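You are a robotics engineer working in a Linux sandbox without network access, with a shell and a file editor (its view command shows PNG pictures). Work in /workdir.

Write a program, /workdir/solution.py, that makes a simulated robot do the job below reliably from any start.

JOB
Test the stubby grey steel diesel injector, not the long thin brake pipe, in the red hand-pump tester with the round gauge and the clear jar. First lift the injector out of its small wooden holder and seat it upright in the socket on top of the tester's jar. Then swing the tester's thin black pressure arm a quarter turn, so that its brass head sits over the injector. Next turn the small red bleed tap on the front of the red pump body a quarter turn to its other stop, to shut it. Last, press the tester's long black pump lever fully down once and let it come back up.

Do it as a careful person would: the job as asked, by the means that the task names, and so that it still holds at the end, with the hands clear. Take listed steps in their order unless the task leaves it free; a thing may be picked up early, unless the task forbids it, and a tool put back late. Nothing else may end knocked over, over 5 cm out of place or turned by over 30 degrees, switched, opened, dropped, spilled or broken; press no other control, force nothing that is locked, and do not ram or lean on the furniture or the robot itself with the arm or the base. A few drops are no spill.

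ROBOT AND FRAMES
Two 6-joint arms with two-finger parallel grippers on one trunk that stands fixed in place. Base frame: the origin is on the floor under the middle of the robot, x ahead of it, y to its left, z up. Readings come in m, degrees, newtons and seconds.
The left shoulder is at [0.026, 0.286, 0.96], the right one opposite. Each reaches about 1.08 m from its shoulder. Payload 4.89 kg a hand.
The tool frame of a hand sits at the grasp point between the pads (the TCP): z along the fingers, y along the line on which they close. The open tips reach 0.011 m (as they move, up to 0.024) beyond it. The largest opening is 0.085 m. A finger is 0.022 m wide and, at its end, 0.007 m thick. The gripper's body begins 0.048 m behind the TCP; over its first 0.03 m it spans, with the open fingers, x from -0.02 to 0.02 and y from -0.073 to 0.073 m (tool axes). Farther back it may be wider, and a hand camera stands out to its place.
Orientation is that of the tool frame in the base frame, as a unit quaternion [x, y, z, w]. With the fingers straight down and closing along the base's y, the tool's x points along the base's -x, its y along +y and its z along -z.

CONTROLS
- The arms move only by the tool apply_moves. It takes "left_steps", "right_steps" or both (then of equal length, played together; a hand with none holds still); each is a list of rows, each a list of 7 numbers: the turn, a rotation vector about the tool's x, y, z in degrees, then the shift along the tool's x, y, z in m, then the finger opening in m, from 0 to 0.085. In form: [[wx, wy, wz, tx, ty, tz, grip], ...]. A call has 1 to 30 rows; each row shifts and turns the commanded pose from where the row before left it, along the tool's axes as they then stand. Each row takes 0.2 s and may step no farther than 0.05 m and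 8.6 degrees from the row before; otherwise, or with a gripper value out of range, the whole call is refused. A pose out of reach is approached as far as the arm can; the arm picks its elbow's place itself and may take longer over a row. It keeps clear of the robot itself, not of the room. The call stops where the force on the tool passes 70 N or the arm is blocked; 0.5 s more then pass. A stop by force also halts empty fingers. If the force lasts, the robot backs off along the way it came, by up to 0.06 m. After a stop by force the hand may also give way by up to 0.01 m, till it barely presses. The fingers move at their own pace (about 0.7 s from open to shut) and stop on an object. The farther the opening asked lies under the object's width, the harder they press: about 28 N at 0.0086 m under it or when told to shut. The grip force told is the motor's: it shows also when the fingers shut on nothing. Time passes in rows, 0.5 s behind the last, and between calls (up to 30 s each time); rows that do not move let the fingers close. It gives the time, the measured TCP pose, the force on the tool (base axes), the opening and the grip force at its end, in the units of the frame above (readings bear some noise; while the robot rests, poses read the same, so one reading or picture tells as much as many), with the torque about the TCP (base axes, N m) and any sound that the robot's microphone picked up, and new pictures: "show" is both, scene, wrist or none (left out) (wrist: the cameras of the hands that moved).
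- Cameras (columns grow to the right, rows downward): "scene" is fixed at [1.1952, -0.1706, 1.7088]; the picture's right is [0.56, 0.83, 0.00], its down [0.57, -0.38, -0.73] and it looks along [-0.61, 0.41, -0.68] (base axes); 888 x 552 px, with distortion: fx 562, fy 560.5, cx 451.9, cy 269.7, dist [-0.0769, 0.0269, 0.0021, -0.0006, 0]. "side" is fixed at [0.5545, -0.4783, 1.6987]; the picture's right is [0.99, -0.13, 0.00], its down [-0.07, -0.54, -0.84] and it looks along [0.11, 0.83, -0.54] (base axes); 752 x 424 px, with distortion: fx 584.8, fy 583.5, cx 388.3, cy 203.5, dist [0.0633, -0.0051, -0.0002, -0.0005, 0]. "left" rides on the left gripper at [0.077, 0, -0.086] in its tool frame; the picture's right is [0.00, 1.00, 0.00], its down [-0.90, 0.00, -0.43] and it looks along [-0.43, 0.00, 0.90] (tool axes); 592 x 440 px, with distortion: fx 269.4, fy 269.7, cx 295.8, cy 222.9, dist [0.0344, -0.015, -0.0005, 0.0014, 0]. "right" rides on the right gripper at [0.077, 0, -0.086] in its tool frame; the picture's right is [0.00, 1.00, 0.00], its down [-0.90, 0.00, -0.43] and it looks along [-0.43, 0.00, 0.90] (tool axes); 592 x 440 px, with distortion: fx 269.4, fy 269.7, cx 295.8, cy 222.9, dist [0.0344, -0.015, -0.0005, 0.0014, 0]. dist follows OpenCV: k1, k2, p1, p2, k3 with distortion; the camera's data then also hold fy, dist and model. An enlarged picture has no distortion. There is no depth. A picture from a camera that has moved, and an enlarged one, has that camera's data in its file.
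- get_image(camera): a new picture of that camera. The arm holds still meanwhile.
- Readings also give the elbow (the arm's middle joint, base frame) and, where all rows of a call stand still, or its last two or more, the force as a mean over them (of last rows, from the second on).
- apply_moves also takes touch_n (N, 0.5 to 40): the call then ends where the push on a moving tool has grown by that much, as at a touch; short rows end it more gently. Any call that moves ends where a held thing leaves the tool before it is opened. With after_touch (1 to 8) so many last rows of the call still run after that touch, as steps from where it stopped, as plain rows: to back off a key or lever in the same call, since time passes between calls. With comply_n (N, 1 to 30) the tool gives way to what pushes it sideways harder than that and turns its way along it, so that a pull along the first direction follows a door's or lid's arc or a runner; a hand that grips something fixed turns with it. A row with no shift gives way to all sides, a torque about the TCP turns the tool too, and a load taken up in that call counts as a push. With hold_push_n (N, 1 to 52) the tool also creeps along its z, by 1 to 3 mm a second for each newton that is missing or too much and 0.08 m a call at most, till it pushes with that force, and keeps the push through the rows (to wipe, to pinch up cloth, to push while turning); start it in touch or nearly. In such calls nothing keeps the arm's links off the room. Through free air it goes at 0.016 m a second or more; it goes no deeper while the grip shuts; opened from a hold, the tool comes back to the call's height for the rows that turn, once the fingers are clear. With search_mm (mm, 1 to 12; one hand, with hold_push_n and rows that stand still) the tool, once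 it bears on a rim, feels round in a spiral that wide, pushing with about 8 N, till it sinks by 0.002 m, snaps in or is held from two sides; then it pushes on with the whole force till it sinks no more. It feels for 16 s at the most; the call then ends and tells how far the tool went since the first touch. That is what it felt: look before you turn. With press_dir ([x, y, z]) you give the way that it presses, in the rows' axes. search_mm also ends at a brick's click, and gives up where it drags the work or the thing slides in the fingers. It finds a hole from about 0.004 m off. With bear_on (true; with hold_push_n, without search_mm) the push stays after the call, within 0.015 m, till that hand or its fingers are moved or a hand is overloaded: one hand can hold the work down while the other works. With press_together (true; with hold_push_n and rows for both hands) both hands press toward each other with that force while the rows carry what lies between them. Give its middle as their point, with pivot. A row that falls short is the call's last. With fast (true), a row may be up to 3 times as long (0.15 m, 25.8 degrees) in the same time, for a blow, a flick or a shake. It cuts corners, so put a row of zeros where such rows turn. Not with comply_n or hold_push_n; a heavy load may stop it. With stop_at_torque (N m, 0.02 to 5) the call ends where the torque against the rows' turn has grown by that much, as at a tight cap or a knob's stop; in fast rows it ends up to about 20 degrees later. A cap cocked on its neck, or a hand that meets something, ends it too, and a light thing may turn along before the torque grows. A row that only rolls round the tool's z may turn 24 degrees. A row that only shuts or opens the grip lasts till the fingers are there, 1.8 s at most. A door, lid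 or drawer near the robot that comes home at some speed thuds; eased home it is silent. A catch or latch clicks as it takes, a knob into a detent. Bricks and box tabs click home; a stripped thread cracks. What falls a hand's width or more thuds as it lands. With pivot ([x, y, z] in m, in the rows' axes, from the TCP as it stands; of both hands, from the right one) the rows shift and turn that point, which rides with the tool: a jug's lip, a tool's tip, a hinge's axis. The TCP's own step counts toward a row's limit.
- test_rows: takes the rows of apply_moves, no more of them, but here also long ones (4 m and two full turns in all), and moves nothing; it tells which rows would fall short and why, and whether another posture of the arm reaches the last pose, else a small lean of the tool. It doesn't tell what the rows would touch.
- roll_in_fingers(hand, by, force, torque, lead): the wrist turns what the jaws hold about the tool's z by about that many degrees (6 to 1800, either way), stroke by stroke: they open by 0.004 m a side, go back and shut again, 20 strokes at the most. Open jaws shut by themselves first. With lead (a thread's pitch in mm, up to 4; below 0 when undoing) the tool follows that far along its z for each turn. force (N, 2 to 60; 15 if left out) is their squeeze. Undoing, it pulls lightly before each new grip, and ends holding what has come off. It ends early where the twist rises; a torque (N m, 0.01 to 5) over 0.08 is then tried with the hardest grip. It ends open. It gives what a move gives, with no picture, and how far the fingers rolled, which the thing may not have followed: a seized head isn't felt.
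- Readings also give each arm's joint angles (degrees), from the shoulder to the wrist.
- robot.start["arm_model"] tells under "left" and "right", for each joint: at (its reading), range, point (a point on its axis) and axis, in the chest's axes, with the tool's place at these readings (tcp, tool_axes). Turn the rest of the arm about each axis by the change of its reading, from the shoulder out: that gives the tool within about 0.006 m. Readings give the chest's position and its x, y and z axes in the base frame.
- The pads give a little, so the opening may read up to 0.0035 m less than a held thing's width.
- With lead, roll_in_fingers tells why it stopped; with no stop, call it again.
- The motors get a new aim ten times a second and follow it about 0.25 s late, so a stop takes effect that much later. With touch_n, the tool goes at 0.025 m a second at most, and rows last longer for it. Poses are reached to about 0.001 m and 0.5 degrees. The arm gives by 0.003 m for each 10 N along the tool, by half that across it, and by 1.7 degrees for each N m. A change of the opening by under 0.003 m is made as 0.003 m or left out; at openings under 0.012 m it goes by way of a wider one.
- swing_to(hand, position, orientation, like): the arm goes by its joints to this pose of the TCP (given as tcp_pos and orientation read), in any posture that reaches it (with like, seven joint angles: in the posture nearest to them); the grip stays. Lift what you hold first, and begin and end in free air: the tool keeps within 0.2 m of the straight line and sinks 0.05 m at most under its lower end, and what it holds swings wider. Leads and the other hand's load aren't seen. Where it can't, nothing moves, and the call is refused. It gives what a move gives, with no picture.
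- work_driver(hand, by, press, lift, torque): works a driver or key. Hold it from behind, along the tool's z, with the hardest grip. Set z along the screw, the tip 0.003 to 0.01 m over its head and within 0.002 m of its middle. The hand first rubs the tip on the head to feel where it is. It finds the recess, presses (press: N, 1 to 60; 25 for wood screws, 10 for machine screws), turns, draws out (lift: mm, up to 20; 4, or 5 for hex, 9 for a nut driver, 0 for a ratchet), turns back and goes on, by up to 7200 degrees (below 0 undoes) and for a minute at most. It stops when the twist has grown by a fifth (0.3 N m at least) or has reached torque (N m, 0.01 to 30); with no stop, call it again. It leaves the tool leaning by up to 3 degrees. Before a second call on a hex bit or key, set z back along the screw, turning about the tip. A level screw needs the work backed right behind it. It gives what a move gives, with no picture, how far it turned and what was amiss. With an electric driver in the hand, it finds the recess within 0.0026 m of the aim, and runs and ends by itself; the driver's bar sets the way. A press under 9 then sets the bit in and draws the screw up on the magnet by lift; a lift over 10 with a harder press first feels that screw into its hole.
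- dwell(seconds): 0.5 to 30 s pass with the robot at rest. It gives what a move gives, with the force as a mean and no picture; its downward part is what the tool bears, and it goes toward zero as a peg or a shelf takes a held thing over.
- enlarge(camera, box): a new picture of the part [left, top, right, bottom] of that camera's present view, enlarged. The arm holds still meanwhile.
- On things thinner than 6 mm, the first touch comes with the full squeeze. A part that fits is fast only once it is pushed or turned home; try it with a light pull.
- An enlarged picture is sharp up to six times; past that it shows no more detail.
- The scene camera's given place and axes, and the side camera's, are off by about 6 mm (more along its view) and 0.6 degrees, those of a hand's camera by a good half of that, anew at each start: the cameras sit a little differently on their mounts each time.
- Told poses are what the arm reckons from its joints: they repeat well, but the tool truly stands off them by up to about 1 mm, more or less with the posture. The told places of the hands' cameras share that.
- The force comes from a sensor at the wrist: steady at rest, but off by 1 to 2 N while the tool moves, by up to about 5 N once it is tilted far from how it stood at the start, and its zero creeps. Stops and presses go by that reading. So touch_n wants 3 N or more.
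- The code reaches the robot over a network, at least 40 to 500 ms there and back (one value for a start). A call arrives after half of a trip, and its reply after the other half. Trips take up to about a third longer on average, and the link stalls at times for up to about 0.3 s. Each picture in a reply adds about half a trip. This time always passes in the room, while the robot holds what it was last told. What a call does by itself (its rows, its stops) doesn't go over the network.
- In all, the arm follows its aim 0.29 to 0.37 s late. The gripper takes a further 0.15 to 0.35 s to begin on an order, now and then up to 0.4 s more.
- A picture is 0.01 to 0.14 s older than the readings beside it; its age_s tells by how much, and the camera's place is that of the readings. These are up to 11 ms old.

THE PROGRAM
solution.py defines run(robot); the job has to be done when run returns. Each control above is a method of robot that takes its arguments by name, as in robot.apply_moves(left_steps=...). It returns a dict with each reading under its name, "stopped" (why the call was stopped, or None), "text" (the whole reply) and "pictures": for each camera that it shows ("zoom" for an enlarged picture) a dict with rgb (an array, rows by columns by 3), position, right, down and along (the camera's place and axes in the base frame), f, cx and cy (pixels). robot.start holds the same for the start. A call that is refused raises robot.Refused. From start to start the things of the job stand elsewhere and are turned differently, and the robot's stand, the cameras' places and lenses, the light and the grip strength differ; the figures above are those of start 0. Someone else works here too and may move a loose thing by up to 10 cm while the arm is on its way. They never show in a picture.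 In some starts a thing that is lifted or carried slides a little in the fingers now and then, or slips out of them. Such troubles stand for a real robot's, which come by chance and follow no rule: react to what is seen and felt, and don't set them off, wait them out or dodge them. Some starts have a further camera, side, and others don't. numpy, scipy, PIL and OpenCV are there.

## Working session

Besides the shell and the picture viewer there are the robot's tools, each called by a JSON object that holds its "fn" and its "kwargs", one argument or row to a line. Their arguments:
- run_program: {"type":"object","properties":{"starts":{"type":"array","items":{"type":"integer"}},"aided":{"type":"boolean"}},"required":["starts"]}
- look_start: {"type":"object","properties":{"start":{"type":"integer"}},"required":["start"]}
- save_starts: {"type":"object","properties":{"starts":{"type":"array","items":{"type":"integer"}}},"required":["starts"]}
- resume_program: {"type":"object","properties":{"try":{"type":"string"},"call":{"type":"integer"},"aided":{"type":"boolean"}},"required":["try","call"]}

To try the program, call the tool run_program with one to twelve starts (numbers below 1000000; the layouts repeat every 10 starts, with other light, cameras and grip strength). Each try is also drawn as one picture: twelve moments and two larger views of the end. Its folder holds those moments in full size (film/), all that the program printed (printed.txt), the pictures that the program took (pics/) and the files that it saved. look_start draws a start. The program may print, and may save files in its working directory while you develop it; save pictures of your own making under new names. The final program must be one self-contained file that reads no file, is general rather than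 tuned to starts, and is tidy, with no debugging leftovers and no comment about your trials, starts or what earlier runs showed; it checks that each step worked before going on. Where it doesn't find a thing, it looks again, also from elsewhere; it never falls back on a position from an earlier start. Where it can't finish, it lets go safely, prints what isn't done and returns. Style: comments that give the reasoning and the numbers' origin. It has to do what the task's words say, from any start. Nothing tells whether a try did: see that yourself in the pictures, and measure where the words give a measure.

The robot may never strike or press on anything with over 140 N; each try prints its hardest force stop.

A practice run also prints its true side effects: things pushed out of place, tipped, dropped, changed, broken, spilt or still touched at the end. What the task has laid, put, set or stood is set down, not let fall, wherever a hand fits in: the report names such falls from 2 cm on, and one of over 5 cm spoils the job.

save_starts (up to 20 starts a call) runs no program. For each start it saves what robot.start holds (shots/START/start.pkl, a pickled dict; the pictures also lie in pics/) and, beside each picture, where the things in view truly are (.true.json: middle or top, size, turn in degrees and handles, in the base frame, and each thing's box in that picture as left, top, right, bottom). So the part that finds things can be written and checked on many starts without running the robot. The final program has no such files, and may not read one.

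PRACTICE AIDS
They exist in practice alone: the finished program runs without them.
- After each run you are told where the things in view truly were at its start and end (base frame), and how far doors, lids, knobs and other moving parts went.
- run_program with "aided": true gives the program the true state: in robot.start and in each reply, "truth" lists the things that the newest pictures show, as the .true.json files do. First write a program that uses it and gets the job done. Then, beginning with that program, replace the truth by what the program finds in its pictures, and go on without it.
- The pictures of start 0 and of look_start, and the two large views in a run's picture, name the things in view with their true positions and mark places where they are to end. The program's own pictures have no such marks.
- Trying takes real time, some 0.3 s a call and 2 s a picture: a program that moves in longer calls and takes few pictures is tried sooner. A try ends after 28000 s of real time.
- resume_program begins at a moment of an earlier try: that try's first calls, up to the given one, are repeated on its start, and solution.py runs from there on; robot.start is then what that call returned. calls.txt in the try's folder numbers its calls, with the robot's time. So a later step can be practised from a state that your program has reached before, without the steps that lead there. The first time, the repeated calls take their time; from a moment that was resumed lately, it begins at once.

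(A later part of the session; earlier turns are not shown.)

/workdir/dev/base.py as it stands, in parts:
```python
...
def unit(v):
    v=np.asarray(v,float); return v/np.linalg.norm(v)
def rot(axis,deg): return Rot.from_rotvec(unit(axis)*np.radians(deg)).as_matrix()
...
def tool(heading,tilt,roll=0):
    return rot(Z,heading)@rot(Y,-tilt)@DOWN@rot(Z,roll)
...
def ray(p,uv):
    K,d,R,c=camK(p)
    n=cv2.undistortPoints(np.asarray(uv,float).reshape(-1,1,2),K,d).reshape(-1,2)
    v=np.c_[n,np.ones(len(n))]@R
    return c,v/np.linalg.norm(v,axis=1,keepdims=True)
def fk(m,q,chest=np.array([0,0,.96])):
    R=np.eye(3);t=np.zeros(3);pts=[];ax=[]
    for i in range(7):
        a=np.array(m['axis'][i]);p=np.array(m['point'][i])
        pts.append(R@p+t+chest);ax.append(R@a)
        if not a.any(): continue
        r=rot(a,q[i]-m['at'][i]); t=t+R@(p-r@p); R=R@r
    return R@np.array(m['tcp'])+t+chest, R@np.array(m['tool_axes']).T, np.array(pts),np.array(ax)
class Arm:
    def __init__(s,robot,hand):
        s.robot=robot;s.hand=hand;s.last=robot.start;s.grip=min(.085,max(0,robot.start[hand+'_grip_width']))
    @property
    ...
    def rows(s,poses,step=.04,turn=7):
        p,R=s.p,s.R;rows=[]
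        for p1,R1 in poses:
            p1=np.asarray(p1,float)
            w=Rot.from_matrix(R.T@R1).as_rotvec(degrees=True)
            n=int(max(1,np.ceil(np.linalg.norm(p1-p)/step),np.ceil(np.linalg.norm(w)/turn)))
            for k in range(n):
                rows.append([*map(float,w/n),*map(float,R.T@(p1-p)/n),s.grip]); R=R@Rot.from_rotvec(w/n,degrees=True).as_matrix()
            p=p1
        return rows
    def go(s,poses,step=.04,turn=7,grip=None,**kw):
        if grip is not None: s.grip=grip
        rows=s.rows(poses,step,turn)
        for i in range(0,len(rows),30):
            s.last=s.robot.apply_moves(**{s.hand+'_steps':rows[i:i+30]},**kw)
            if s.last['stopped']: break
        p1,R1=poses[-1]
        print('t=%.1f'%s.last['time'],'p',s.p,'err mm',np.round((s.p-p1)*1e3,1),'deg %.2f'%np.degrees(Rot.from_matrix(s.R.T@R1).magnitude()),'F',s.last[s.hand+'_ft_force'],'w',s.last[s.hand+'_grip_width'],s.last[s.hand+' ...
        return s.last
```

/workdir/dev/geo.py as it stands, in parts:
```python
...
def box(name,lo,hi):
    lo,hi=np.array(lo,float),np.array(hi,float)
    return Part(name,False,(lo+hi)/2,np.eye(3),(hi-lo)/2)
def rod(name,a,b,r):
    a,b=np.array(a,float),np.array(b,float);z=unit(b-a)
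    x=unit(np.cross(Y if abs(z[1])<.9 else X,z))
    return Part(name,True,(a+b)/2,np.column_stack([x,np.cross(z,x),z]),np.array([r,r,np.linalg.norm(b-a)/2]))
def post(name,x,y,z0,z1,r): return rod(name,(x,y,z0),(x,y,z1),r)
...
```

{"fn": "run_program", "kwargs": {
  "starts": [0],
  "aided": true
}}

```text
start 0: the program ran to its end; ended at 92 s after 44 calls; force stops 0; side effects: none; picture: runs/003_start0/film.png
truly, at the start (base frame, m): diesel injector middle [0.7, 0.228, 0.912], turned 0.0 degrees; diesel nozzle tester holder top [0.92, 0.17, 0.96], turned -90.0 degrees; diesel nozzle tester pressure pipe middle [0.98, 0.111, 1.06], turned to 0.0 degrees (shut 0.0, open 90.0); diesel nozzle tester bleed tap middle [0.848, 0.3, 0.975], turned to 90.0 degrees (shut 0.0, open 90.0); diesel nozzle tester pump lever middle [0.836, 0.37, 1.037], turned to -0.0 degrees (shut 0.0, open 35.0)
truly, at the end (base frame, m): diesel injector middle [0.92, 0.177, 1.002], turned 0.0 degrees; diesel nozzle tester holder top [0.92, 0.17, 0.96], turned -90.0 degrees; diesel nozzle tester pressure pipe middle [0.921, 0.17, 1.06], turned to 90.0 degrees (shut 0.0, open 90.0); diesel nozzle tester bleed tap middle [0.848, 0.275, 0.95], turned to -0.0 degrees (shut 0.0, open 90.0); diesel nozzle tester pump lever middle [0.836, 0.37, 1.037], turned to -0.0 degrees (shut 0.0, open 35.0); diesel nozzle tester bar gauge needle middle [0.95, 0.261, 1.105], turned to 20.3 degrees (shut 0.0, open 270.0); pipe flaring press lever middle [0.866, 0.647, 1.223], turned to -0.0 degrees (shut 0.0, open 70.0); diesel nozzle tester sealing head middle [0.92, 0.17, 1.046], slid to 0.0035 (shut 0.0, open 0.008); cut brake pipe middle [0.7, 0.575, 0.942], turned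 0.0 degrees; pipe flaring press punch middle [0.9, 0.7, 1.105], slid to -0.0 (shut 0.0, open 0.044); pipe holder middle [0.7, 0.55, 0.886], turned -90.0 degrees; nozzle holder middle [0.7, 0.198, 0.878], turned -90.0 degrees
truly, parts that move: diesel nozzle tester pressure pipe turns from 0 (shut) to 90 (open) degrees: 0 at the start, 0 to 90 on the way, 90 at the end; diesel nozzle tester bleed tap turns from 0 (shut) to 90 (open) degrees: 90 at the start, -0 to 90 on the way, -0 at the end; diesel nozzle tester pump lever turns from 0 (shut) to 35 (open) degrees: -0 at the start, -0 to 35 on the way, -0 at the end; springs drawer slides from 0 (shut) to 351 (open) mm: 0 at the start, 0 to 0 on the way, 0 at the end; diesel nozzle tester sealing head slides from 0 (shut) to 8 (open) mm: -0 at the start, -0 to 3.5 on the way, 3.5 at the end; diesel nozzle tester bar gauge needle turns from 0 (shut) to 270 (open) degrees: -0 at the start, -0 to 20.3 on the way, 20.3 at the end; pipe flaring press lever turns from 0 (shut) to 70 (open) degrees: -0 at the start, -0 to -0 on the way, -0 at the end; pipe flaring press punch slides from 0 (shut) to 44 (open) mm: -0 at the start, -0 to -0 on the way, -0 at the end
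678 0.9764] [-5.3, 0.9, 8.3]
t=63.0 p [0.8286 0.2681 0.9758] err mm [ 1.6  0.5 -6.5] deg 0.36 F [0.1, 2.4, -1.5] w 0.0 19.9 None
t=64.8 p [0.804  0.2684 1.0698] err mm [0.4 0.3 0.7] deg 0.42 F [0.0, 2.1, -2.2] w 0.0 20.0 None
    tape [('injector', [0.92, 0.177, 1.002], 14, 0.0), ('ure pipe', 90.0), ('leed tap', -0.0), ('mp lever', -0.0), ('e needle', -0.0), ('ing head', 0.0035)]
t=66.4 p [0.7692 0.2694 1.2001] err mm [-0.8 -0.6  0.1] deg 0.11 F [-0.2, 2.0, -2.0] w 0.0 20.3 None
t=70.0 p [0.7603 0.3728 1.2057] err mm [ 0.6 -0.2  0.4] deg 0.37 F [-0.1, 1.6, -1.5] w 0.0 20.0 None
t=72.0 p [0.7762 0.3725 1.1286] err mm [-0.6 -0.5  0.3] deg 0.33 F [-0.3, 1.5, -1.3] w 0.0 20.5 None
    lev0 [('injector', [0.92, 0.177, 1.002], 14, 0.0), ('ure pipe', 90.0), ('leed tap', -0.0), ('mp lever', -0.0), ('e needle', -0.0), ('ing head', 0.0035)]
t=74.0 p [0.7622 0.3732 1.1083] err mm [2.5 0.2 3.2] deg 0.88 F [9.5, 1.1, 5.1] w 0.0 19.4 None
    lev5 [('injector', [0.92, 0.177, 1.002], 14, 0.0), ('ure pipe', 90.0), ('leed tap', -0.0), ('mp lever', 3.8), ('e needle', 1.7), ('ing head', 0.0035)]
t=77.5 p [0.735  0.373  1.0587] err mm [0.3 0.  3.9] deg 0.28 F [11.3, 2.5, 11.2] w 0.0 19.3 None
    lev20 [('injector', [0.92, 0.177, 1.002], 14, 0.0), ('ure pipe', 90.0), ('leed tap', -0.0), ('mp lever', 18.4), ('ing head', 0.0035)]
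t=80.3 p [0.7243 0.3728 1.022 ] err mm [-1.4 -0.2  3.6] deg 0.49 F [7.8, 3.7, 17.1] w 0.0 20.0 None
    lev30 [('injector', [0.92, 0.177, 1.002], 14, 0.0), ('ure pipe', 90.0), ('leed tap', -0.0), ('mp lever', 28.5), ('ing head', 0.0035)]
t=82.2 p [0.7217 0.373  1.0005] err mm [-1.9  0.   0.8] deg 0.23 F [0.9, 2.4, 19.9] w 0.0 19.5 None
    lev35 [('injector', [0.92, 0.177, 1.002], 14, 0.0), ('ure pipe', 90.0), ('leed tap', -0.0), ('mp lever', 34.3), ('ing head', 0.0035)]
t=83.6 p [0.7212 0.3731 0.9981] err mm [-2.   0.1  5.9] deg 0.09 F [-4.0, 1.6, 32.1] w 0.0 20.1 None
    lev37 [('injector', [0.92, 0.177, 1.002], 14, 0.0), ('ure pipe', 90.0), ('leed tap', -0.0), ('mp lever', 35.0), ('ing head', 0.0035)]
  zero [0.7212 0.3731 0.9981] [-4.1, 1.8, 32.3]
  zero [0.7212 0.3731 0.9981] [-4.2, 2.0, 32.1]
t=89.9 p [0.7797 0.3735 1.114 ] err mm [  2.9   0.5 -14.3] deg 1.16 F [0.7, 1.3, 7.5] w 0.0 19.6 None
t=91.7 p [0.763  0.3736 1.2065] err mm [ 0.4  0.1 -4.5] deg 0.34 F [0.0, 1.2, -1.9] w 0.0 19.7 None
    leve [('injector', [0.92, 0.177, 1.002], 14, 0.0), ('ure pipe', 90.0), ('leed tap', -0.0), ('mp lever', -0.0), ('e needle', 20.3), ('ing head', 0.0035)]
```

```bash
cd /workdir; grep -v '^right\|^chest\|^left_' runs/003_start0/printed.txt | head -62 | sed -e "s/('mp lever', -0.0)//; s/('e needle', -0.0)//" | cut -c1-170; cat > dev/show.py <<'E'
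import sys,pickle,cv2,numpy as np
S=pickle.load(open(sys.argv[1],'rb'));ims=[]
for k in sys.argv[3:]:
    im=cv2.resize(S[k]['rgb'],(592,440))[...,::-1].copy();cv2.putText(im,k,(5,20),0,.6,(0,255,0),2);ims.append(im)
c=int(sys.argv[2])
while len(ims)%c: ims.append(ims[0]*0)
cv2.imwrite('/tmp/m1.png',np.vstack([np.hstack(ims[i:i+c]) for i in range(0,len(ims),c)]))
E
python3 dev/show.py runs/003_start0/e2.pkl 3 grip lift liftz over in open arm15 arm70 arm93
```

```text
t=3.6 p [0.7001 0.2279 0.9955] err mm [ 0.1 -0.1 -0.5] deg 0.27 F [0.2, 1.9, -1.6] w 0.0605 0.0 None
t=5.4 p [0.6995 0.2283 0.926 ] err mm [-0.5  0.3  0. ] deg 0.49 F [0.1, 1.7, -1.3] w 0.0605 0.0 None
    pre [('injector', [0.7, 0.228, 0.912], 0, 0.0), ('ure pipe', 0.0), ('leed tap', 90.0), , ('ing head', -0.0)]
t=7.1 p [0.7004 0.2275 0.9264] err mm [ 0.4 -0.5  0.4] deg 0.19 F [-0.2, 1.9, -1.8] w 0.0253 27.6 None
    grip [('injector', [0.7, 0.227, 0.912], 0, 0.0), ('ure pipe', 0.0), ('leed tap', 90.0), , ('ing head', -0.0)]
t=8.9 p [0.7001 0.2278 0.9753] err mm [ 0.1 -0.2 -0.7] deg 0.33 F [0.2, 1.8, -3.9] w 0.0253 27.8 None
    lift [('injector', [0.7, 0.228, 0.961], 0, 0.0), ('ure pipe', 0.0), ('leed tap', 90.0), , ('ing head', -0.0)]
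t=12.9 p [0.9201 0.1702 1.0475] err mm [0.1 0.2 1.5] deg 0.31 F [0.4, 2.1, -3.3] w 0.0253 27.4 None
    over [('injector', [0.92, 0.17, 1.033], 0, 0.0), ('ure pipe', 0.0), ('leed tap', 90.0), , ('ing head', -0.0)]
t=16.6 p [0.9195 0.1706 1.0141] err mm [-0.5  0.6  4.1] deg 0.36 F [0.3, 2.1, -1.2] w 0.0253 27.8 stopped in row 13 (left hand): the force on the tool changed by as much 
    in [('injector', [0.919, 0.17, 1.0], 0, -1.0), ('ure pipe', 0.0), ('leed tap', 90.0), , ('ing head', -0.0)]
time: 16.6
t=18.0 p [0.9195 0.1706 1.0142] err mm [0.  0.  0.1] deg 0.00 F [0.6, 1.9, -1.3] w 0.0505 0.1 None
    open [('injector', [0.919, 0.17, 1.0], 0, -1.0), ('ure pipe', 0.0), ('leed tap', 90.0), , ('ing head', -0.0)]
t=19.9 p [0.8902 0.17   1.1055] err mm [ 0.2  0.  -0.5] deg 0.19 F [0.3, 1.8, -1.7] w 0.0505 0.0 None
    up [('injector', [0.919, 0.17, 1.0], 0, -1.0), ('ure pipe', 0.0), ('leed tap', 90.0), , , ('ing head', -0.0)]
t=21.7 p [0.9623 0.066  1.151 ] err mm [-0.   0.   0.9] deg 0.27 F [0.5, 2.8, -2.6] w 0.0 19.4 None
t=23.7 p [0.997  0.0661 1.0848] err mm [-0.7  0.1  0.1] deg 0.14 F [0.4, 2.7, -1.9] w 0.0 20.1 None
    arm0 [('injector', [0.919, 0.17, 1.0], 0, -1.0), ('ure pipe', 0.0), ('leed tap', 90.0), , ('ing head', -0.0)]
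t=26.6 p [0.9681 0.0675 1.0797] err mm [ 2.7 -0.1  2.1] deg 0.86 F [7.2, 0.4, 1.8] w 0.0 19.8 None
    arm15 [('injector', [0.919, 0.17, 1.0], 0, -1.0), ('ure pipe', 11.1), ('leed tap', 90.0), , ('ing head', -0.0)]
t=30.4 p [0.9197 0.0873 1.0798] err mm [-1.1 -1.9  3.3] deg 0.64 F [6.0, -2.9, 5.9] w 0.0 19.9 None
    arm45 [('injector', [0.919, 0.17, 1.0], 0, -1.0), ('ure pipe', 42.3), ('leed tap', 90.0), , ('ing head', -0.0)]
t=33.9 p [0.8946 0.1197 1.0743] err mm [-1.4 -2.1  0.1] deg 0.46 F [3.3, -5.0, 5.0] w 0.0 20.0 None
    arm70 [('injector', [0.919, 0.17, 1.0], 0, -1.0), ('ure pipe', 70.4), ('leed tap', 90.0), , ('ing head', 0.0), ]
t=35.5 p [0.889  0.1365 1.0732] err mm [-1.3 -0.9  0.3] deg 0.12 F [0.8, -6.8, 5.5] w 0.0 19.5 None
    arm80 [('injector', [0.92, 0.175, 1.001], 10, 2.0), ('ure pipe', 81.6), ('leed tap', 90.0), , ('ing head', 0.0019), ]
t=37.4 p [0.8873 0.1494 1.0703] err mm [-0.3 -1.2 -1.3] deg 0.08 F [2.9, -10.4, 3.7] w 0.0 19.7 None
    arm88 [('injector', [0.92, 0.177, 1.002], 14, 0.0), ('ure pipe', 90.0), ('leed tap', 90.0), , ('ing head', 0.0035), ]
t=38.8 p [0.8872 0.1497 1.0704] err mm [ 0.3 -9.4 -0.4] deg 1.13 F [5.9, -31.2, 3.4] w 0.0 19.9 None
    arm93 [('injector', [0.92, 0.177, 1.002], 14, 0.0), ('ure pipe', 90.0), ('leed tap', 90.0), , ('ing head', 0.0035), ]
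  zero [0.8872 0.1498 1.0704] [5.6, -31.6, 3.3]
  zero [0.8872 0.1498 1.0704] [5.7, -31.4, 3.0]
t=42.6 p [0.8873 0.1496 1.0702] err mm [ 0.9  0.5 -0.1] deg 0.14 F [8.2, -30.1, 2.9] w 0.0 19.8 None
t=44.5 p [0.853  0.1628 1.1518] err mm [ 1.1 13.2 -3.8] deg 1.70 F [0.5, 3.1, -2.3] w 0.0 20.2 None
    arme [('injector', [0.92, 0.177, 1.002], 14, 0.0), ('ure pipe', 90.0), ('leed tap', 90.0), , ('ing head', 0.0035), ]
t=46.5 p [0.8108 0.3243 1.0821] err mm [-0.2 -0.7  0. ] deg 0.29 F [0.7, 2.1, -1.9] w 0.0 19.8 None
t=48.5 p [0.8343 0.3217 1.0197] err mm [-1.7 -3.3 10.9] deg 2.59 F [-1.9, -9.9, 17.0] w 0.0 19.6 None
    tap0 [('injector', [0.92, 0.177, 1.002], 14, 0.0), ('ure pipe', 90.0), ('leed tap', 90.0), ('mp lever', 5.0), ('ing head', 0.0035)]
t=50.8 p [0.8367 0.3104 1.0092] err mm [ 1.9  5.6 -0.3] deg 1.06 F [4.2, 4.6, 15.4] w 0.0 20.1 None
    tap15 [('injector', [0.92, 0.177, 1.002], 14, 0.0), ('ure pipe', 90.0), ('leed tap', 77.8), ('mp lever', 6.7), ('ing head', 0.0035)]
t=53.2 p [0.833  0.2862 0.9953] err mm [ 0.   0.8 -7.6] deg 1.86 F [-1.2, 7.4, 1.0] w 0.0 20.1 None
    tap45 [('injector', [0.92, 0.177, 1.002], 14, 0.0), ('ure pipe', 90.0), ('leed tap', 41.7), , ('ing head', 0.0035)]
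t=55.8 p [0.8315 0.2701 0.9886] err mm [-0.6 -2.   1.2] deg 0.27 F [-1.2, 3.6, 3.0] w 0.0 19.7 None
    tap75 [('injector', [0.92, 0.177, 1.002], 14, 0.0), ('ure pipe', 90.0), ('leed tap', 19.9), , ('ing head', 0.0035)]
t=57.5 p [0.8312 0.2685 0.98  ] err mm [-0.8 -0.8  1. ] deg 0.15 F [-2.7, 1.4, 4.2] w 0.0 19.5 None
    tap88 [('injector', [0.92, 0.177, 1.002], 14, 0.0), ('ure pipe', 90.0), ('leed tap', 6.1), , ('ing head', 0.0035)]
t=58.9 p [0.8313 0.2678 0.9764] err mm [-0.7 -0.7  2.7] deg 0.12 F [-5.2, 0.8, 8.4] w 0.0 18.0 None
    tap96 [('injector', [0.92, 0.177, 1.002], 14, 0.0), ('ure pipe', 90.0), ('leed tap', -0.0), , ('ing head', 0.0035)]
  zero [0.8313 0.2678 0.9764] [-5.6, 0.8, 8.1]
  zero [0.8313 0.2678 0.9764] [-5.3, 0.9, 8.3]
t=63.0 p [0.8286 0.2681 0.9758] err mm [ 1.6  0.5 -6.5] deg 0.36 F [0.1, 2.4, -1.5] w 0.0 19.9 None
t=64.8 p [0.804  0.2684 1.0698] err mm [0.4 0.3 0.7] deg 0.42 F [0.0, 2.1, -2.2] w 0.0 20.0 None
    tape [('injector', [0.92, 0.177, 1.002], 14, 0.0), ('ure pipe', 90.0), ('leed tap', -0.0), , , ('ing head', 0.0035)]
t=66.4 p [0.7692 0.2694 1.2001] err mm [-0.8 -0.6  0.1] deg 0.11 F [-0.2, 2.0, -2.0] w 0.0 20.3 None
t=70.0 p [0.7603 0.3728 1.2057] err mm [ 0.6 -0.2  0.4] deg 0.37 F [-0.1, 1.6, -1.5] w 0.0 20.0 None
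t=72.0 p [0.7762 0.3725 1.1286] err mm [-0.6 -0.5  0.3] deg 0.33 F [-0.3, 1.5, -1.3] w 0.0 20.5 None
    lev0 [('injector', [0.92, 0.177, 1.002], 14, 0.0), ('ure pipe', 90.0), ('leed tap', -0.0), , , ('ing head', 0.0035)]
t=74.0 p [0.7622 0.3732 1.1083] err mm [2.5 0.2 3.2] deg 0.88 F [9.5, 1.1, 5.1] w 0.0 19.4 None
    lev5 [('injector', [0.92, 0.177, 1.002], 14, 0.0), ('ure pipe', 90.0), ('leed tap', -0.0), ('mp lever', 3.8), ('e needle', 1.7), ('ing head', 0.0035)]
t=77.5 p [0.735  0.373  1.0587] err mm [0.3 0.  3.9] deg 0.28 F [11.3, 2.5, 11.2] w 0.0 19.3 None
    lev20 [('injector', [0.92, 0.177, 1.002], 14, 0.0), ('ure pipe', 90.0), ('leed tap', -0.0), ('mp lever', 18.4), ('ing head', 0.0035)]
```

View /tmp/m1.png

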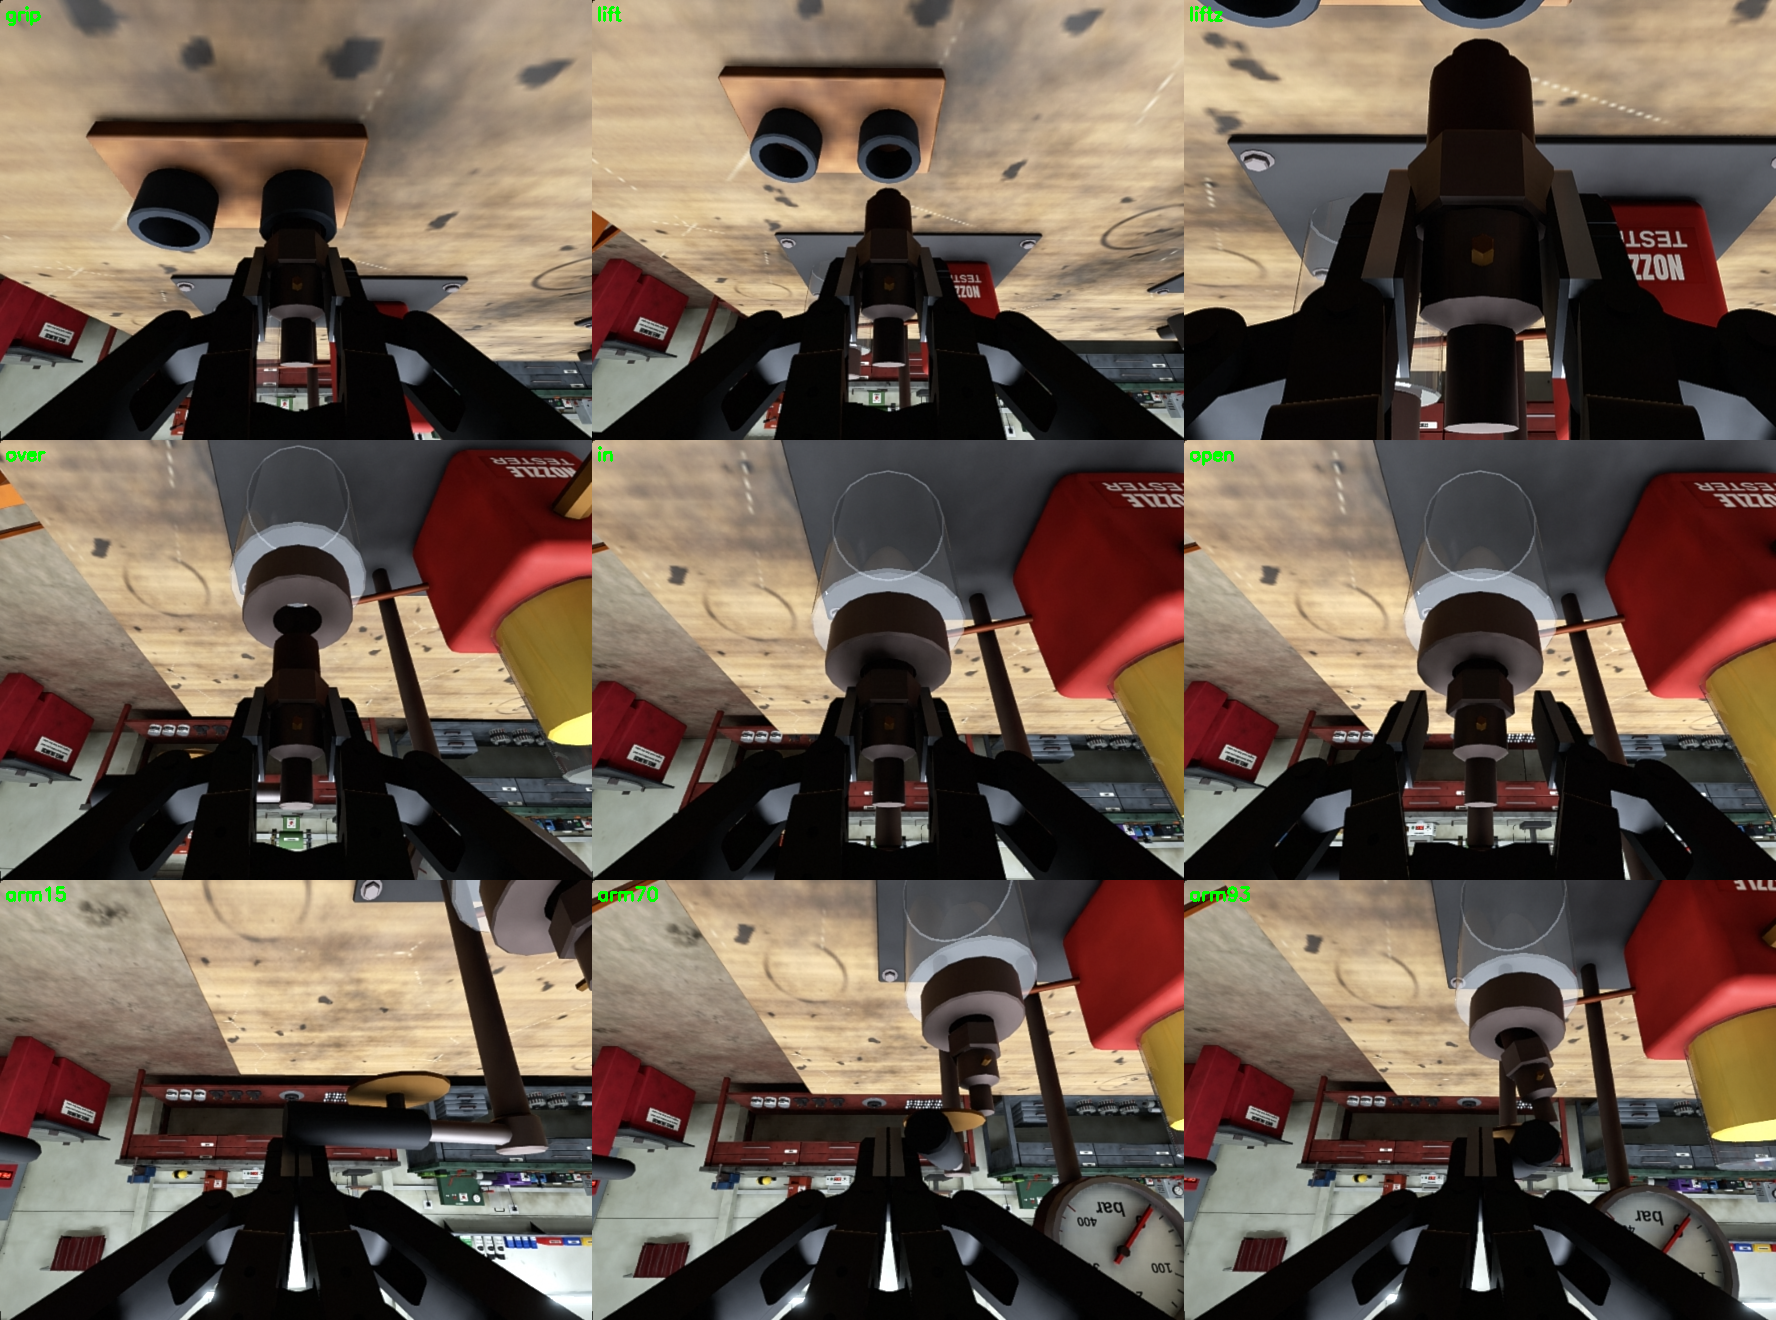

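```bash
cd /workdir; head -12 runs/003_start0/calls.txt | tr '\n' ';'; python3 - <<'E'
s=open('dev/base.py').read()
s=s.replace("s.grip=min(.085,max(0,robot.start[hand+'_grip_width']))","s.grip=min(.085,max(0,robot.start[hand+'_grip_width']));s.cmd=(s.p,s.R)")
s=s.replace("p,R=s.p,s.R;rows=[]","p,R=s.cmd;rows=[]")
s=s.replace("        p1,R1=poses[-1]\n","        p1,R1=poses[-1];s.cmd=(s.p,s.R) if s.last['stopped'] else (np.array(p1,float),R1)\n")
s=s.replace("s.last[s.hand+'_grasp_force'],s.last['stopped'])","s.last[s.hand+'_grasp_force'],s.last['stopped'] or '')")
open('dev/base.py','w').write(s)
E
grep -a "stopped in" runs/003_start0/printed.txt | head -2
cat > dev/e3.py <<'E'
def run(robot):
    S={}
    yaw=0;RT=rot(Z,yaw);O=np.array([.92,.17,.86])
    W=lambda *p:O+RT@np.array(p)
    hand='left'
    a=Arm(robot,hand)
    def keep(n,r): S[n]=r['pictures'][hand];S[n]['tcp']=(a.p,a.R,r[hand+'_grip_width']);print('   ',n,[(t['name'][-4:],t.get('now'),) if 'now' in t else (t.get('centre'),t.get('tilt')) for t in r['truth'] if 'injector' in t['name'] or ('tester' in t['name'] and 'now' in t)])
    def arc(R,pivot,axis,e0,L,r,edge,pt,ang,off=0):
        e=RT@rot(axis,ang)@e0;n=unit(np.cross(R@edge,e));n*=np.sign(n@np.cross(RT@axis,e))
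        return (W(*pivot)+L*e-n*(r+off)-R@np.array(pt),R)
    R=tool(yaw+15,45)
    f=lambda ang,off=0:arc(R,(.06,0,.2),-Z,-Y,.097,.009,Z,(.011,.007,.005),ang,off)
    p0=f(0,.01)[0]
    a.go([(a.p+.02*Z,a.R),(p0-.05*R[:,2]+.03*Z,R)],grip=0)
    keep('a',a.go([(p0-.04*R[:,2],R),(p0,R)]+[f(x) for x in np.linspace(0,60,13)]+[f(60,.006)],step=.015,show='wrist'))
    an=[t['now'] for t in a.last['truth'] if 'pressure' in t['name']][0]
    def h(ang,up=0):
        R=tool(yaw+90-ang,45);return (W(*(np.array([.06,0,.183+up])+.06*rot(-Z,ang)@-Y))-.008*R[:,2],R)
    p,R=h(an)
    a.go([(a.p-.03*a.R[:,2]+.02*Z,a.R)])
    keep('b',a.go([(p-.02*R[:,2]+.06*Z,R)],grip=.062,show='wrist'))
    keep('c',a.go([(p,R)],step=.01,show='wrist'))
    keep('d',a.go([(p,R)],grip=.03,show='wrist'))
    keep('e',a.go([h(an,.004)],show='wrist'))
    keep('f',a.go([h(x,.004) for x in np.linspace(an,80,8)],show='wrist'))
    keep('g',a.go([h(x,.004) for x in np.linspace(80,98,19)],touch_n=8,show='wrist'))
    keep('h',a.go([(a.p-.003*Z,a.R)],show='wrist'))
    keep('i',a.go([a.cmd],grip=.062,show='wrist'))
    keep('j',a.go([(a.p+.06*Z-.02*a.R[:,2],a.R)],step=.015,show='wrist'))
    S['z']=robot.enlarge(camera='side',box=[400,150,660,400])['pictures']['zoom'];S['z']['tcp']=(a.p,a.R,.062)
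    pickle.dump(S,open('e.pkl','wb'))
E
cat dev/base.py dev/e3.py > solution.py
```

```text
1 3.6 s apply_moves;2 5.4 s apply_moves;3 7.1 s apply_moves;4 8.9 s apply_moves;5 9.1 s enlarge;6 12.9 s apply_moves;7 16.6 s apply_moves;8 18.0 s apply_moves;9 19.9 s apply_moves;10 21.7 s apply_moves;11 23.7 s apply_moves;12 26.6 s apply_moves;t=16.6 p [0.9195 0.1706 1.0141] err mm [-0.5  0.6  4.1] deg 0.36 F [0.3, 2.1, -1.2] w 0.0253 27.8 stopped in row 13 (left hand): the force on the tool changed by as much as was asked; the commanded pose now lies on the row's line, as far along as the tool got
```

{"fn": "resume_program", "kwargs": {
  "try": "003_start0",
  "call": 9,
  "aided": true
}}

```text
start 0: the program ran to its end; ended at 45 s after 13 calls; force stops 0; side effects: none; picture: runs/004_start0/film.png
truly, at the start (base frame, m): diesel injector middle [0.7, 0.228, 0.912], turned 0.0 degrees; diesel nozzle tester holder top [0.92, 0.17, 0.96], turned -90.0 degrees; diesel nozzle tester pressure pipe middle [0.98, 0.111, 1.06], turned to 0.0 degrees (shut 0.0, open 90.0); diesel nozzle tester bleed tap middle [0.848, 0.3, 0.975], turned to 90.0 degrees (shut 0.0, open 90.0); diesel nozzle tester pump lever middle [0.836, 0.37, 1.037], turned to -0.0 degrees (shut 0.0, open 35.0)
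truly, at the end (base frame, m): diesel injector middle [0.923, 0.172, 1.001], turned -7.0 degrees; diesel nozzle tester holder top [0.92, 0.17, 0.96], turned -90.0 degrees; diesel nozzle tester pressure pipe middle [0.924, 0.15, 1.06], turned to 70.4 degrees (shut 0.0, open 90.0); diesel nozzle tester bleed tap middle [0.848, 0.3, 0.975], turned to 90.0 degrees (shut 0.0, open 90.0); diesel nozzle tester pump lever middle [0.836, 0.37, 1.037], turned to -0.0 degrees (shut 0.0, open 35.0); diesel nozzle tester sealing head middle [0.923, 0.15, 1.043], slid to -0.0 (shut 0.0, open 0.008); diesel nozzle tester bar gauge needle middle [0.95, 0.258, 1.102], turned to -0.0 degrees (shut 0.0, open 270.0); nozzle holder middle [0.7, 0.198, 0.878], turned -90.0 degrees; springs drawer middle [0.802, 0.295, 0.745], slid to 0.0 (shut 0.0, open 0.351)
truly, parts that move: diesel nozzle tester pressure pipe turns from 0 (shut) to 90 (open) degrees: 0 at the start, 0 to 70.7 on the way, 70.4 at the end; diesel nozzle tester bleed tap turns from 0 (shut) to 90 (open) degrees: 90 at the start, 90 to 90 on the way, 90 at the end; diesel nozzle tester pump lever turns from 0 (shut) to 35 (open) degrees: -0 at the start, -0 to -0 on the way, -0 at the end; springs drawer slides from 0 (shut) to 351 (open) mm: 0 at the start, 0 to 0 on the way, 0 at the end; diesel nozzle tester sealing head slides from 0 (shut) to 8 (open) mm: -0 at the start, -0 to 1.9 on the way, -0 at the end; diesel nozzle tester bar gauge needle turns from 0 (shut) to 270 (open) degrees: -0 at the start, -0 to -0 on the way, -0 at the end
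t=22.1 p [0.9653 0.0581 1.1506] err mm [-0.1 -0.1  0.7] deg 0.23 F [1.1, 3.0, -1.4] w 0.0 19.9 
t=26.9 p [0.9081 0.1032 1.0802] err mm [-1.1 -0.1  5.1] deg 0.60 F [2.0, 0.8, 5.3] w 0.0 19.7 
    a [([0.919, 0.17, 1.0], 0), ('pipe', 56.6), (' tap', 90.0), ('ever', -0.0), ('head', -0.0), ('edle', -0.0)]
t=28.2 p [0.8875 0.0981 1.1211] err mm [ 0.1  0.4 -0.1] deg 0.00 F [1.1, 3.4, -1.5] w 0.0 20.0 
t=29.6 p [0.9132 0.1267 1.123 ] err mm [-0.2  0.6  0.2] deg 0.36 F [2.1, 3.6, 0.1] w 0.0625 0.1 
    b [([0.919, 0.17, 1.0], 0), ('pipe', 56.7), (' tap', 90.0), ('ever', -0.0), ('head', -0.0), ('edle', -0.0)]
t=32.1 p [0.925  0.1342 1.0501] err mm [-0.2  0.3  1.4] deg 0.54 F [1.5, 3.2, 1.1] w 0.0625 0.3 
    c [([0.923, 0.172, 1.001], 7), ('pipe', 56.7), (' tap', 90.0), ('ever', -0.0), ('head', -0.0)]
t=33.8 p [0.9235 0.1338 1.0512] err mm [-1.7 -0.1  2.5] deg 0.43 F [-2.5, 3.6, 3.1] w 0.0435 27.5 
    d [([0.919, 0.173, 1.001], 4), ('pipe', 57.1), (' tap', 90.0), ('ever', -0.0), ('head', -0.0), ('edle', -0.0)]
t=34.9 p [0.9235 0.1338 1.0512] err mm [-1.7 -0.1 -1.5] deg 0.60 F [-1.7, 3.2, -2.6] w 0.0435 27.4 
    e [([0.919, 0.173, 1.001], 4), ('pipe', 57.1), (' tap', 90.0), ('ever', -0.0), ('head', -0.0), ('edle', -0.0)]
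t=37.3 p [0.9151 0.1485 1.0533] err mm [ -0.2 -10.1   0.6] deg 0.43 F [5.0, -20.2, -0.7] w 0.0432 27.8 
    f [([0.923, 0.176, 1.001], 14), ('pipe', 70.0), (' tap', 90.0), ('ever', -0.0), ('head', 0.0014)]
t=39.3 p [0.9135 0.1498 1.0539] err mm [ -1.5 -29.3   1.2] deg 14.19 F [-4.7, 0.6, 1.0] w 0.0428 28.4 stopped in row 6 (left hand): the force on the tool changed by as much as was asked; the commanded pose now lies on the row's line, as far along as the tool got
    g [([0.923, 0.176, 1.002], 14), ('pipe', 70.7), (' tap', 90.0), ('ever', -0.0), ('head', 0.0019)]
t=40.3 p [0.9135 0.1496 1.0537] err mm [ 0.  -0.2  2.8] deg 0.36 F [-8.3, 0.7, 4.8] w 0.0428 27.9 
    h [([0.923, 0.176, 1.002], 14), ('pipe', 70.7), (' tap', 90.0), ('ever', -0.0), ('head', 0.0015)]
t=42.8 p [0.9134 0.1489 1.0529] err mm [-0.1 -0.9  2. ] deg 0.36 F [0.6, 0.6, -2.9] w 0.0633 0.1 
    i [([0.922, 0.177, 1.002], 15), ('pipe', 70.4), (' tap', 90.0), ('ever', -0.0), ('head', -0.0), ('edle', -0.0)]
t=44.9 p [0.9019 0.1477 1.1266] err mm [ 2.6  0.2 -0.4] deg 0.60 F [0.8, 3.3, -2.4] w 0.0625 0.0 
    j [([0.923, 0.172, 1.001], 9), ('pipe', 70.4), (' tap', 90.0), ('ever', -0.0), ('head', -0.0), ('edle', -0.0)]
```

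```bash
cd /workdir; cat > dev/clr.py <<'E'
import sys,json; sys.path.insert(0,'dev')
from base import *
exec(open('dev/geo.py').read())
np.set_printoptions(precision=3,suppress=True,linewidth=150)
def load(i):
    s=pickle.load(open(f'shots/{i}/start.pkl','rb'));T={t['name']:t for t in json.load(open(f'shots/{i}/pics/000_scene.true.json'))['things']}
    h=T['diesel nozzle tester holder'];return s,rot(Z,h['yaw']+90),np.array(h['top'])-.1*Z,T
def tri(name,*obs):
    A=np.zeros((3,3));b=np.zeros(3)
    for k,uv in obs:
        s,R,O,_=load(k);c,v=ray(s['pictures']['scene'],uv);c=R.T@(c-O);v=R.T@v[0];M=np.eye(3)-np.outer(v,v);A+=M;b+=M@c
    print(name,np.linalg.solve(A,b))
def gap(part,P):
    q=np.abs((P-part.centre)@part.axes)
    d=np.c_[np.hypot(q[:,0],q[:,1]),q[:,2]]-part.half[1:] if part.round else q-part.half
    return np.linalg.norm(np.maximum(d,0),axis=1)+np.minimum(d.max(1),0)
def hand(w):
    B=[]
    def cap(a,b,r,n):
        for s in np.linspace(0,1,n): B.append([*(np.array(a)*(1-s)+np.array(b)*s),r])
    for s in(-1,1):
        for x in(-1,1):
            cap((.007*x,s*(w/2+.004),.02),(.007*x,s*(w/2+.006),-.013),.004,6)
            cap((.006*x,s*(w/2+.024),-.028),(.006*x,s*.056,-.068),.009,5)
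            cap((.011*x,s*(w/2+.008),-.034),(.011*x,s*.03,-.08),.009,5)
    cap((0,0,-.1),(0,0,-.24),.04,8);B+=[[.08,0,-.095,.025],[-.052,0,-.105,.03]]
    return np.array(B)
def tester(arm,tap,lev):
    P=[box('plate',(-.09,-.06,0),(.09,.22,.005)),post('jar',0,0,0,.1,.042),post('sock',0,0,.1,.124,.03),box('pump',(-.04,.1,0),(.04,.18,.12)),post('fuel',0,.14,.12,.2,.031),
       rod('gauge',(.026,.08,.25),(.05,.08,.25),.041),post('gp',.06,.08,0,.24,.007),post('ap',.06,0,0,.207,.009),post('inj',0,0,.1,.161,.014),post('injt',0,0,.16,.18,.006),rod('stem',(-.08,.13,.09),(-.04,.13,.09),.007),
       box('bench',(-.4,-.2,-.05),(.4,1,0)),box('holder',(-.37,-.17,0),(-.13,.2,.036))]
    e=rot(-Z,arm)@-Y;o=np.array([.06,0,.2]);P+=[rod('arm',o,o+.11*e,.009),rod('head',o+.06*e-.019*Z,o+.06*e-.015*Z,.022)]
    e=rot(X,tap)@Z;o=np.array([-.072,.13,.09]);P+=[rod('tap',o+.023*e,o+.048*e,.008)]
    e=rot(Y,36-lev)@-X;o=np.array([.02,.203,.1]);P+=[rod('lev',o,o+.147*e,.006),rod('lev',o+.147*e,o+.236*e,.011)]
    return P
def clear(parts,p,R,w,skip=()):
    B=hand(w);P=B[:,:3]@R.T+p
    return min(((gap(q,P)-B[:,3]).min(),q.name) for q in parts if q.name not in skip)
def ik(m,p,R,q):
    q=np.array(q,float)
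    for _ in range(60):
        t,Rt,pts,ax=fk(m,q);e=np.r_[p-t,Rot.from_matrix(R@Rt.T).as_rotvec()*.3]
        if np.linalg.norm(e)<3e-4: return q
        J=np.r_[np.cross(ax,t-pts).T,.3*ax.T];d=np.degrees(J.T@np.linalg.solve(J@J.T+1e-4*np.eye(6),e));q+=d*min(1,15/abs(d).max())
        q=np.clip(q,*np.array(m['range']).T)
if __name__=='__main__':
  tri('h1',(4,(317,116)),(5,(208,201)),(10,(144,193)));tri('h2',(4,(470,162)),(5,(375,202)),(10,(308,175)));tri('mast',(3,(115,38)),(6,(87,76)))
  tri('corner',(4,(560,335)),(5,(507,334)),(10,(440,284)))
  for i in range(10):
    s,R,O,T=load(i);print(i,'inj',R.T@(T['diesel injector']['centre']-O),'L',R.T@([.06,.42,.96]-O),'R',R.T@([.06,-.42,.96]-O))
  out=[]
  for h in range(-20,70,10):
   for t in range(20,75,10):
    for r in range(-90,91,15):
        R=tool(h,t,r);c=(1,'')
        for a in(-15,0,30,60,90):
            e=rot(X,a)@Z;n=np.cross(X,e);tip=np.array([-.072,.13,.09])+.038*e-n*.017
            c=min(c,clear(tester(90,max(a,0),0),tip-.016*R[:,2],R,0,('tap','pump','stem')))
        out.append((round(c[0],3),c[1],h,t,r))
  for o in sorted(out)[::-1][:12]: print(o)
  print([o for o in sorted(out)[::-1] if o[4]==0][:8])
E
python3 dev/clr.py | sed 's/np.float64//g'
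```

```text
h1 [ 0.201 -0.369  0.177]
h2 [-0.1   -0.357  0.183]
mast [ 0.073 -0.711  0.43 ]
corner [-0.325 -0.207  0.003]
0 inj [-0.22   0.058  0.052] L [-0.86  0.25  0.1 ] R [-0.86 -0.59  0.1 ]
1 inj [-0.22   0.012  0.052] L [-0.875 -0.131  0.1  ] R [-0.281 -0.725  0.1  ]
2 inj [-0.22   0.104  0.052] L [-0.81  0.25  0.1 ] R [-0.81 -0.59  0.1 ]
3 inj [-0.171 -0.07   0.052] L [-0.86  0.25  0.1 ] R [-0.86 -0.59  0.1 ]
4 inj [-0.257 -0.07   0.052] L [-0.924 -0.18   0.1  ] R [-0.33  -0.774  0.1  ]
5 inj [-0.22  -0.011  0.052] L [-0.874 -0.231  0.1  ] R [-0.28  -0.824  0.1  ]
6 inj [-0.186 -0.07   0.052] L [-1.125  0.169  0.1  ] R [-0.531 -0.425  0.1  ]
7 inj [-0.287 -0.07   0.052] L [-0.81  0.25  0.1 ] R [-0.81 -0.59  0.1 ]
8 inj [-0.22   0.036  0.052] L [-0.86  0.25  0.1 ] R [-0.86 -0.59  0.1 ]
9 inj [-0.22  -0.025  0.052] L [-0.924 -0.081  0.1  ] R [-0.33  -0.675  0.1  ]
((0.031), 'fuel', 40, 60, -15)
((0.031), 'fuel', 40, 60, -30)
((0.031), 'fuel', 30, 70, -45)
((0.031), 'fuel', 10, 70, 90)
((0.031), 'fuel', 10, 70, -90)
((0.03), 'lev', 20, 70, 75)
((0.03), 'fuel', 40, 70, -45)
((0.03), 'fuel', 40, 60, 0)
((0.03), 'fuel', 40, 60, -45)
((0.03), 'fuel', 30, 70, 60)
((0.03), 'fuel', 30, 70, -60)
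((0.03), 'fuel', 30, 60, -15)
[((0.03), 'fuel', 40, 60, 0), ((0.029), 'fuel', 40, 50, 0), ((0.029), 'fuel', 30, 60, 0), ((0.029), 'fuel', 20, 60, 0), ((0.026), 'lev', 30, 50, 0), ((0.025), 'arm', 50, 60, 0), ((0.023), 'arm', 40, 40, 0), ((0.02), 'lev', 10, 60, 0)]
```

```bash
cd /workdir; python3 - <<'E'
s=open('dev/e3.py').read()
i=s.index("    def h(ang");j=s.index("    S['z']")
s=s[:i]+'''    def h(ang,up=0,side=0):
        H=rot(Z,yaw+90-ang);R=tool(yaw+90-ang,48);c=W(*(np.array([.06,0,.183+up])+.06*rot(-Z,ang)@-Y))+H@[-.02,-.009-side,0]
        return (c-R@[-.011,-.0425,0],R)
    p,R=h(an,-.003,.002)
    a.go([(a.p-.03*a.R[:,2]+.02*Z,a.R)])
    keep('b',a.go([(p-.05*R[:,2]+.01*Z,R)],grip=.085,show='wrist'))
    keep('c',a.go([(p-.02*R[:,2],R),(p,R)],step=.01,show='wrist'))
    keep('d',a.go([h(an,.005,.002)],step=.004,show='wrist'))
    keep('e',a.go([h(x,.005) for x in np.linspace(an,70,5)],show='wrist'))
    keep('f',a.go([h(x,.005) for x in np.linspace(70,84,5)],show='wrist'))
    keep('g',a.go([h(x,.005) for x in np.linspace(84,100,17)],touch_n=6,show='wrist'))
    keep('h',a.go([h(90,.005,.002),h(90,-.003,.002)],step=.004,show='wrist'))
    keep('j',a.go([(a.p-.02*a.R[:,2],a.R),(a.p+.01*Z-.06*a.R[:,2],a.R)],step=.015,show='wrist'))
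'''+s[j:]
open('dev/e3.py','w').write(s)
E
cat dev/base.py dev/e3.py > solution.py
```

```text
(no output)
```

{"fn": "resume_program", "kwargs": {
  "try": "003_start0",
  "call": 9,
  "aided": true
}}

```text
start 0: the program ran to its end; ended at 44 s after 12 calls; force stops 0; side effects: none; picture: runs/005_start0/film.png
truly, at the start (base frame, m): diesel injector middle [0.7, 0.228, 0.912], turned 0.0 degrees; diesel nozzle tester holder top [0.92, 0.17, 0.96], turned -90.0 degrees; diesel nozzle tester pressure pipe middle [0.98, 0.111, 1.06], turned to 0.0 degrees (shut 0.0, open 90.0); diesel nozzle tester bleed tap middle [0.848, 0.3, 0.975], turned to 90.0 degrees (shut 0.0, open 90.0); diesel nozzle tester pump lever middle [0.836, 0.37, 1.037], turned to -0.0 degrees (shut 0.0, open 35.0)
truly, at the end (base frame, m): diesel injector middle [0.919, 0.177, 1.002], turned 3.0 degrees; diesel nozzle tester holder top [0.92, 0.17, 0.96], turned -90.0 degrees; diesel nozzle tester pressure pipe middle [0.921, 0.17, 1.06], turned to 90.0 degrees (shut 0.0, open 90.0); diesel nozzle tester bleed tap middle [0.848, 0.3, 0.975], turned to 90.0 degrees (shut 0.0, open 90.0); diesel nozzle tester pump lever middle [0.836, 0.37, 1.037], turned to -0.0 degrees (shut 0.0, open 35.0); diesel nozzle tester sealing head middle [0.92, 0.17, 1.046], slid to 0.0035 (shut 0.0, open 0.008); diesel nozzle tester bar gauge needle middle [0.95, 0.258, 1.102], turned to -0.0 degrees (shut 0.0, open 270.0); nozzle holder middle [0.7, 0.198, 0.878], turned -90.0 degrees; springs drawer middle [0.802, 0.295, 0.745], slid to 0.0 (shut 0.0, open 0.351); cut brake pipe middle [0.7, 0.575, 0.942], turned 0.0 degrees; pipe holder middle [0.7, 0.55, 0.886],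 turned -90.0 degrees
truly, parts that move: diesel nozzle tester pressure pipe turns from 0 (shut) to 90 (open) degrees: 0 at the start, 0 to 90 on the way, 90 at the end; diesel nozzle tester bleed tap turns from 0 (shut) to 90 (open) degrees: 90 at the start, 90 to 90 on the way, 90 at the end; diesel nozzle tester pump lever turns from 0 (shut) to 35 (open) degrees: -0 at the start, -0 to -0 on the way, -0 at the end; diesel nozzle tester bar gauge needle turns from 0 (shut) to 270 (open) degrees: -0 at the start, -0 to -0 on the way, -0 at the end; diesel nozzle tester sealing head slides from 0 (shut) to 8 (open) mm: -0 at the start, -0 to 3.5 on the way, 3.5 at the end; springs drawer slides from 0 (shut) to 351 (open) mm: 0 at the start, 0 to 0 on the way, 0 at the end
t=22.1 p [0.9653 0.0581 1.1506] err mm [-0.1 -0.1  0.7] deg 0.23 F [1.1, 3.0, -1.4] w 0.0 19.9 
t=26.9 p [0.9081 0.1032 1.0802] err mm [-1.1 -0.1  5.1] deg 0.60 F [2.0, 0.8, 5.3] w 0.0 19.7 
    a [([0.919, 0.17, 1.0], 0), ('pipe', 56.6), (' tap', 90.0), ('ever', -0.0), ('head', -0.0), ('edle', -0.0)]
t=28.2 p [0.8875 0.0983 1.1214] err mm [0.1 0.6 0.2] deg 0.00 F [1.3, 3.3, -1.4] w 0.0 20.0 
t=29.6 p [0.8584 0.1276 1.0759] err mm [-0.3 -0.2  0.6] deg 0.37 F [2.5, 3.7, 0.1] w 0.0853 0.1 
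    b [([0.919, 0.17, 1.0], 0), ('pipe', 56.7), (' tap', 90.0), ('ever', -0.0), ('head', -0.0), ('edle', -0.0)]
t=31.8 p [0.8901 0.1482 1.032 ] err mm [ 0.4 -0.   0.2] deg 0.37 F [1.5, 3.5, -0.3] w 0.0853 0.1 
    c [([0.919, 0.17, 1.0], 0), ('pipe', 56.7), (' tap', 90.0), ('ever', -0.0), ('head', -0.0), ('edle', -0.0)]
t=33.3 p [0.8901 0.1473 1.038 ] err mm [ 0.4 -0.9 -1.8] deg 0.29 F [1.5, 1.4, -4.7] w 0.0853 0.0 
    d [([0.919, 0.17, 1.0], 0), ('pipe', 56.7), (' tap', 90.0), ('ever', -0.0), ('head', 0.0005), ('edle', -0.0)]
t=35.1 p [0.886  0.1679 1.0385] err mm [-0.5 -3.7 -1.3] deg 0.52 F [0.9, -5.4, -7.1] w 0.0853 0.8 
    e [([0.919, 0.17, 1.0], 0), ('pipe', 67.6), (' tap', 90.0), ('ever', -0.0), ('head', 0.0006), ('edle', -0.0)]
t=37.0 p [0.8883 0.1911 1.0389] err mm [-1.3 -3.1 -0.9] deg 0.45 F [-1.0, -5.6, -5.2] w 0.0855 0.8 
    f [([0.919, 0.175, 1.001], 8), ('pipe', 81.6), (' tap', 90.0), ('ever', -0.0), ('head', 0.0023), ('edle', -0.0)]
t=40.2 p [0.8938 0.2036 1.0398] err mm [ -6.  -14.6  -0. ] deg 6.15 F [1.3, -1.0, -4.4] w 0.0853 1.2 stopped in row 13 (left hand): the force on the tool changed by as much as was asked; the commanded pose now lies on the row's line, as far along as the tool got
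    g [([0.919, 0.177, 1.002], 14), ('pipe', 90.0), (' tap', 90.0), ('ever', -0.0), ('head', 0.0035), ('edle', -0.0)]
t=41.9 p [0.8916 0.2027 1.0327] err mm [-1.   1.2  0.9] deg 1.28 F [-0.4, 2.5, -1.7] w 0.0853 0.3 
    h [([0.919, 0.177, 1.002], 14), ('pipe', 90.0), (' tap', 90.0), ('ever', -0.0), ('head', 0.0035), ('edle', -0.0)]
t=43.9 p [0.8458 0.2065 1.0829] err mm [-1.2  2.5  0.1] deg 1.18 F [-0.1, 3.4, -2.8] w 0.0853 0.1 
    j [([0.919, 0.177, 1.002], 14), ('pipe', 90.0), (' tap', 90.0), ('ever', -0.0), ('head', 0.0035), ('edle', -0.0)]
```

```bash
cd /workdir; python3 dev/show.py runs/005_start0/e.pkl 3 d f z
```

```text
(no output)
```

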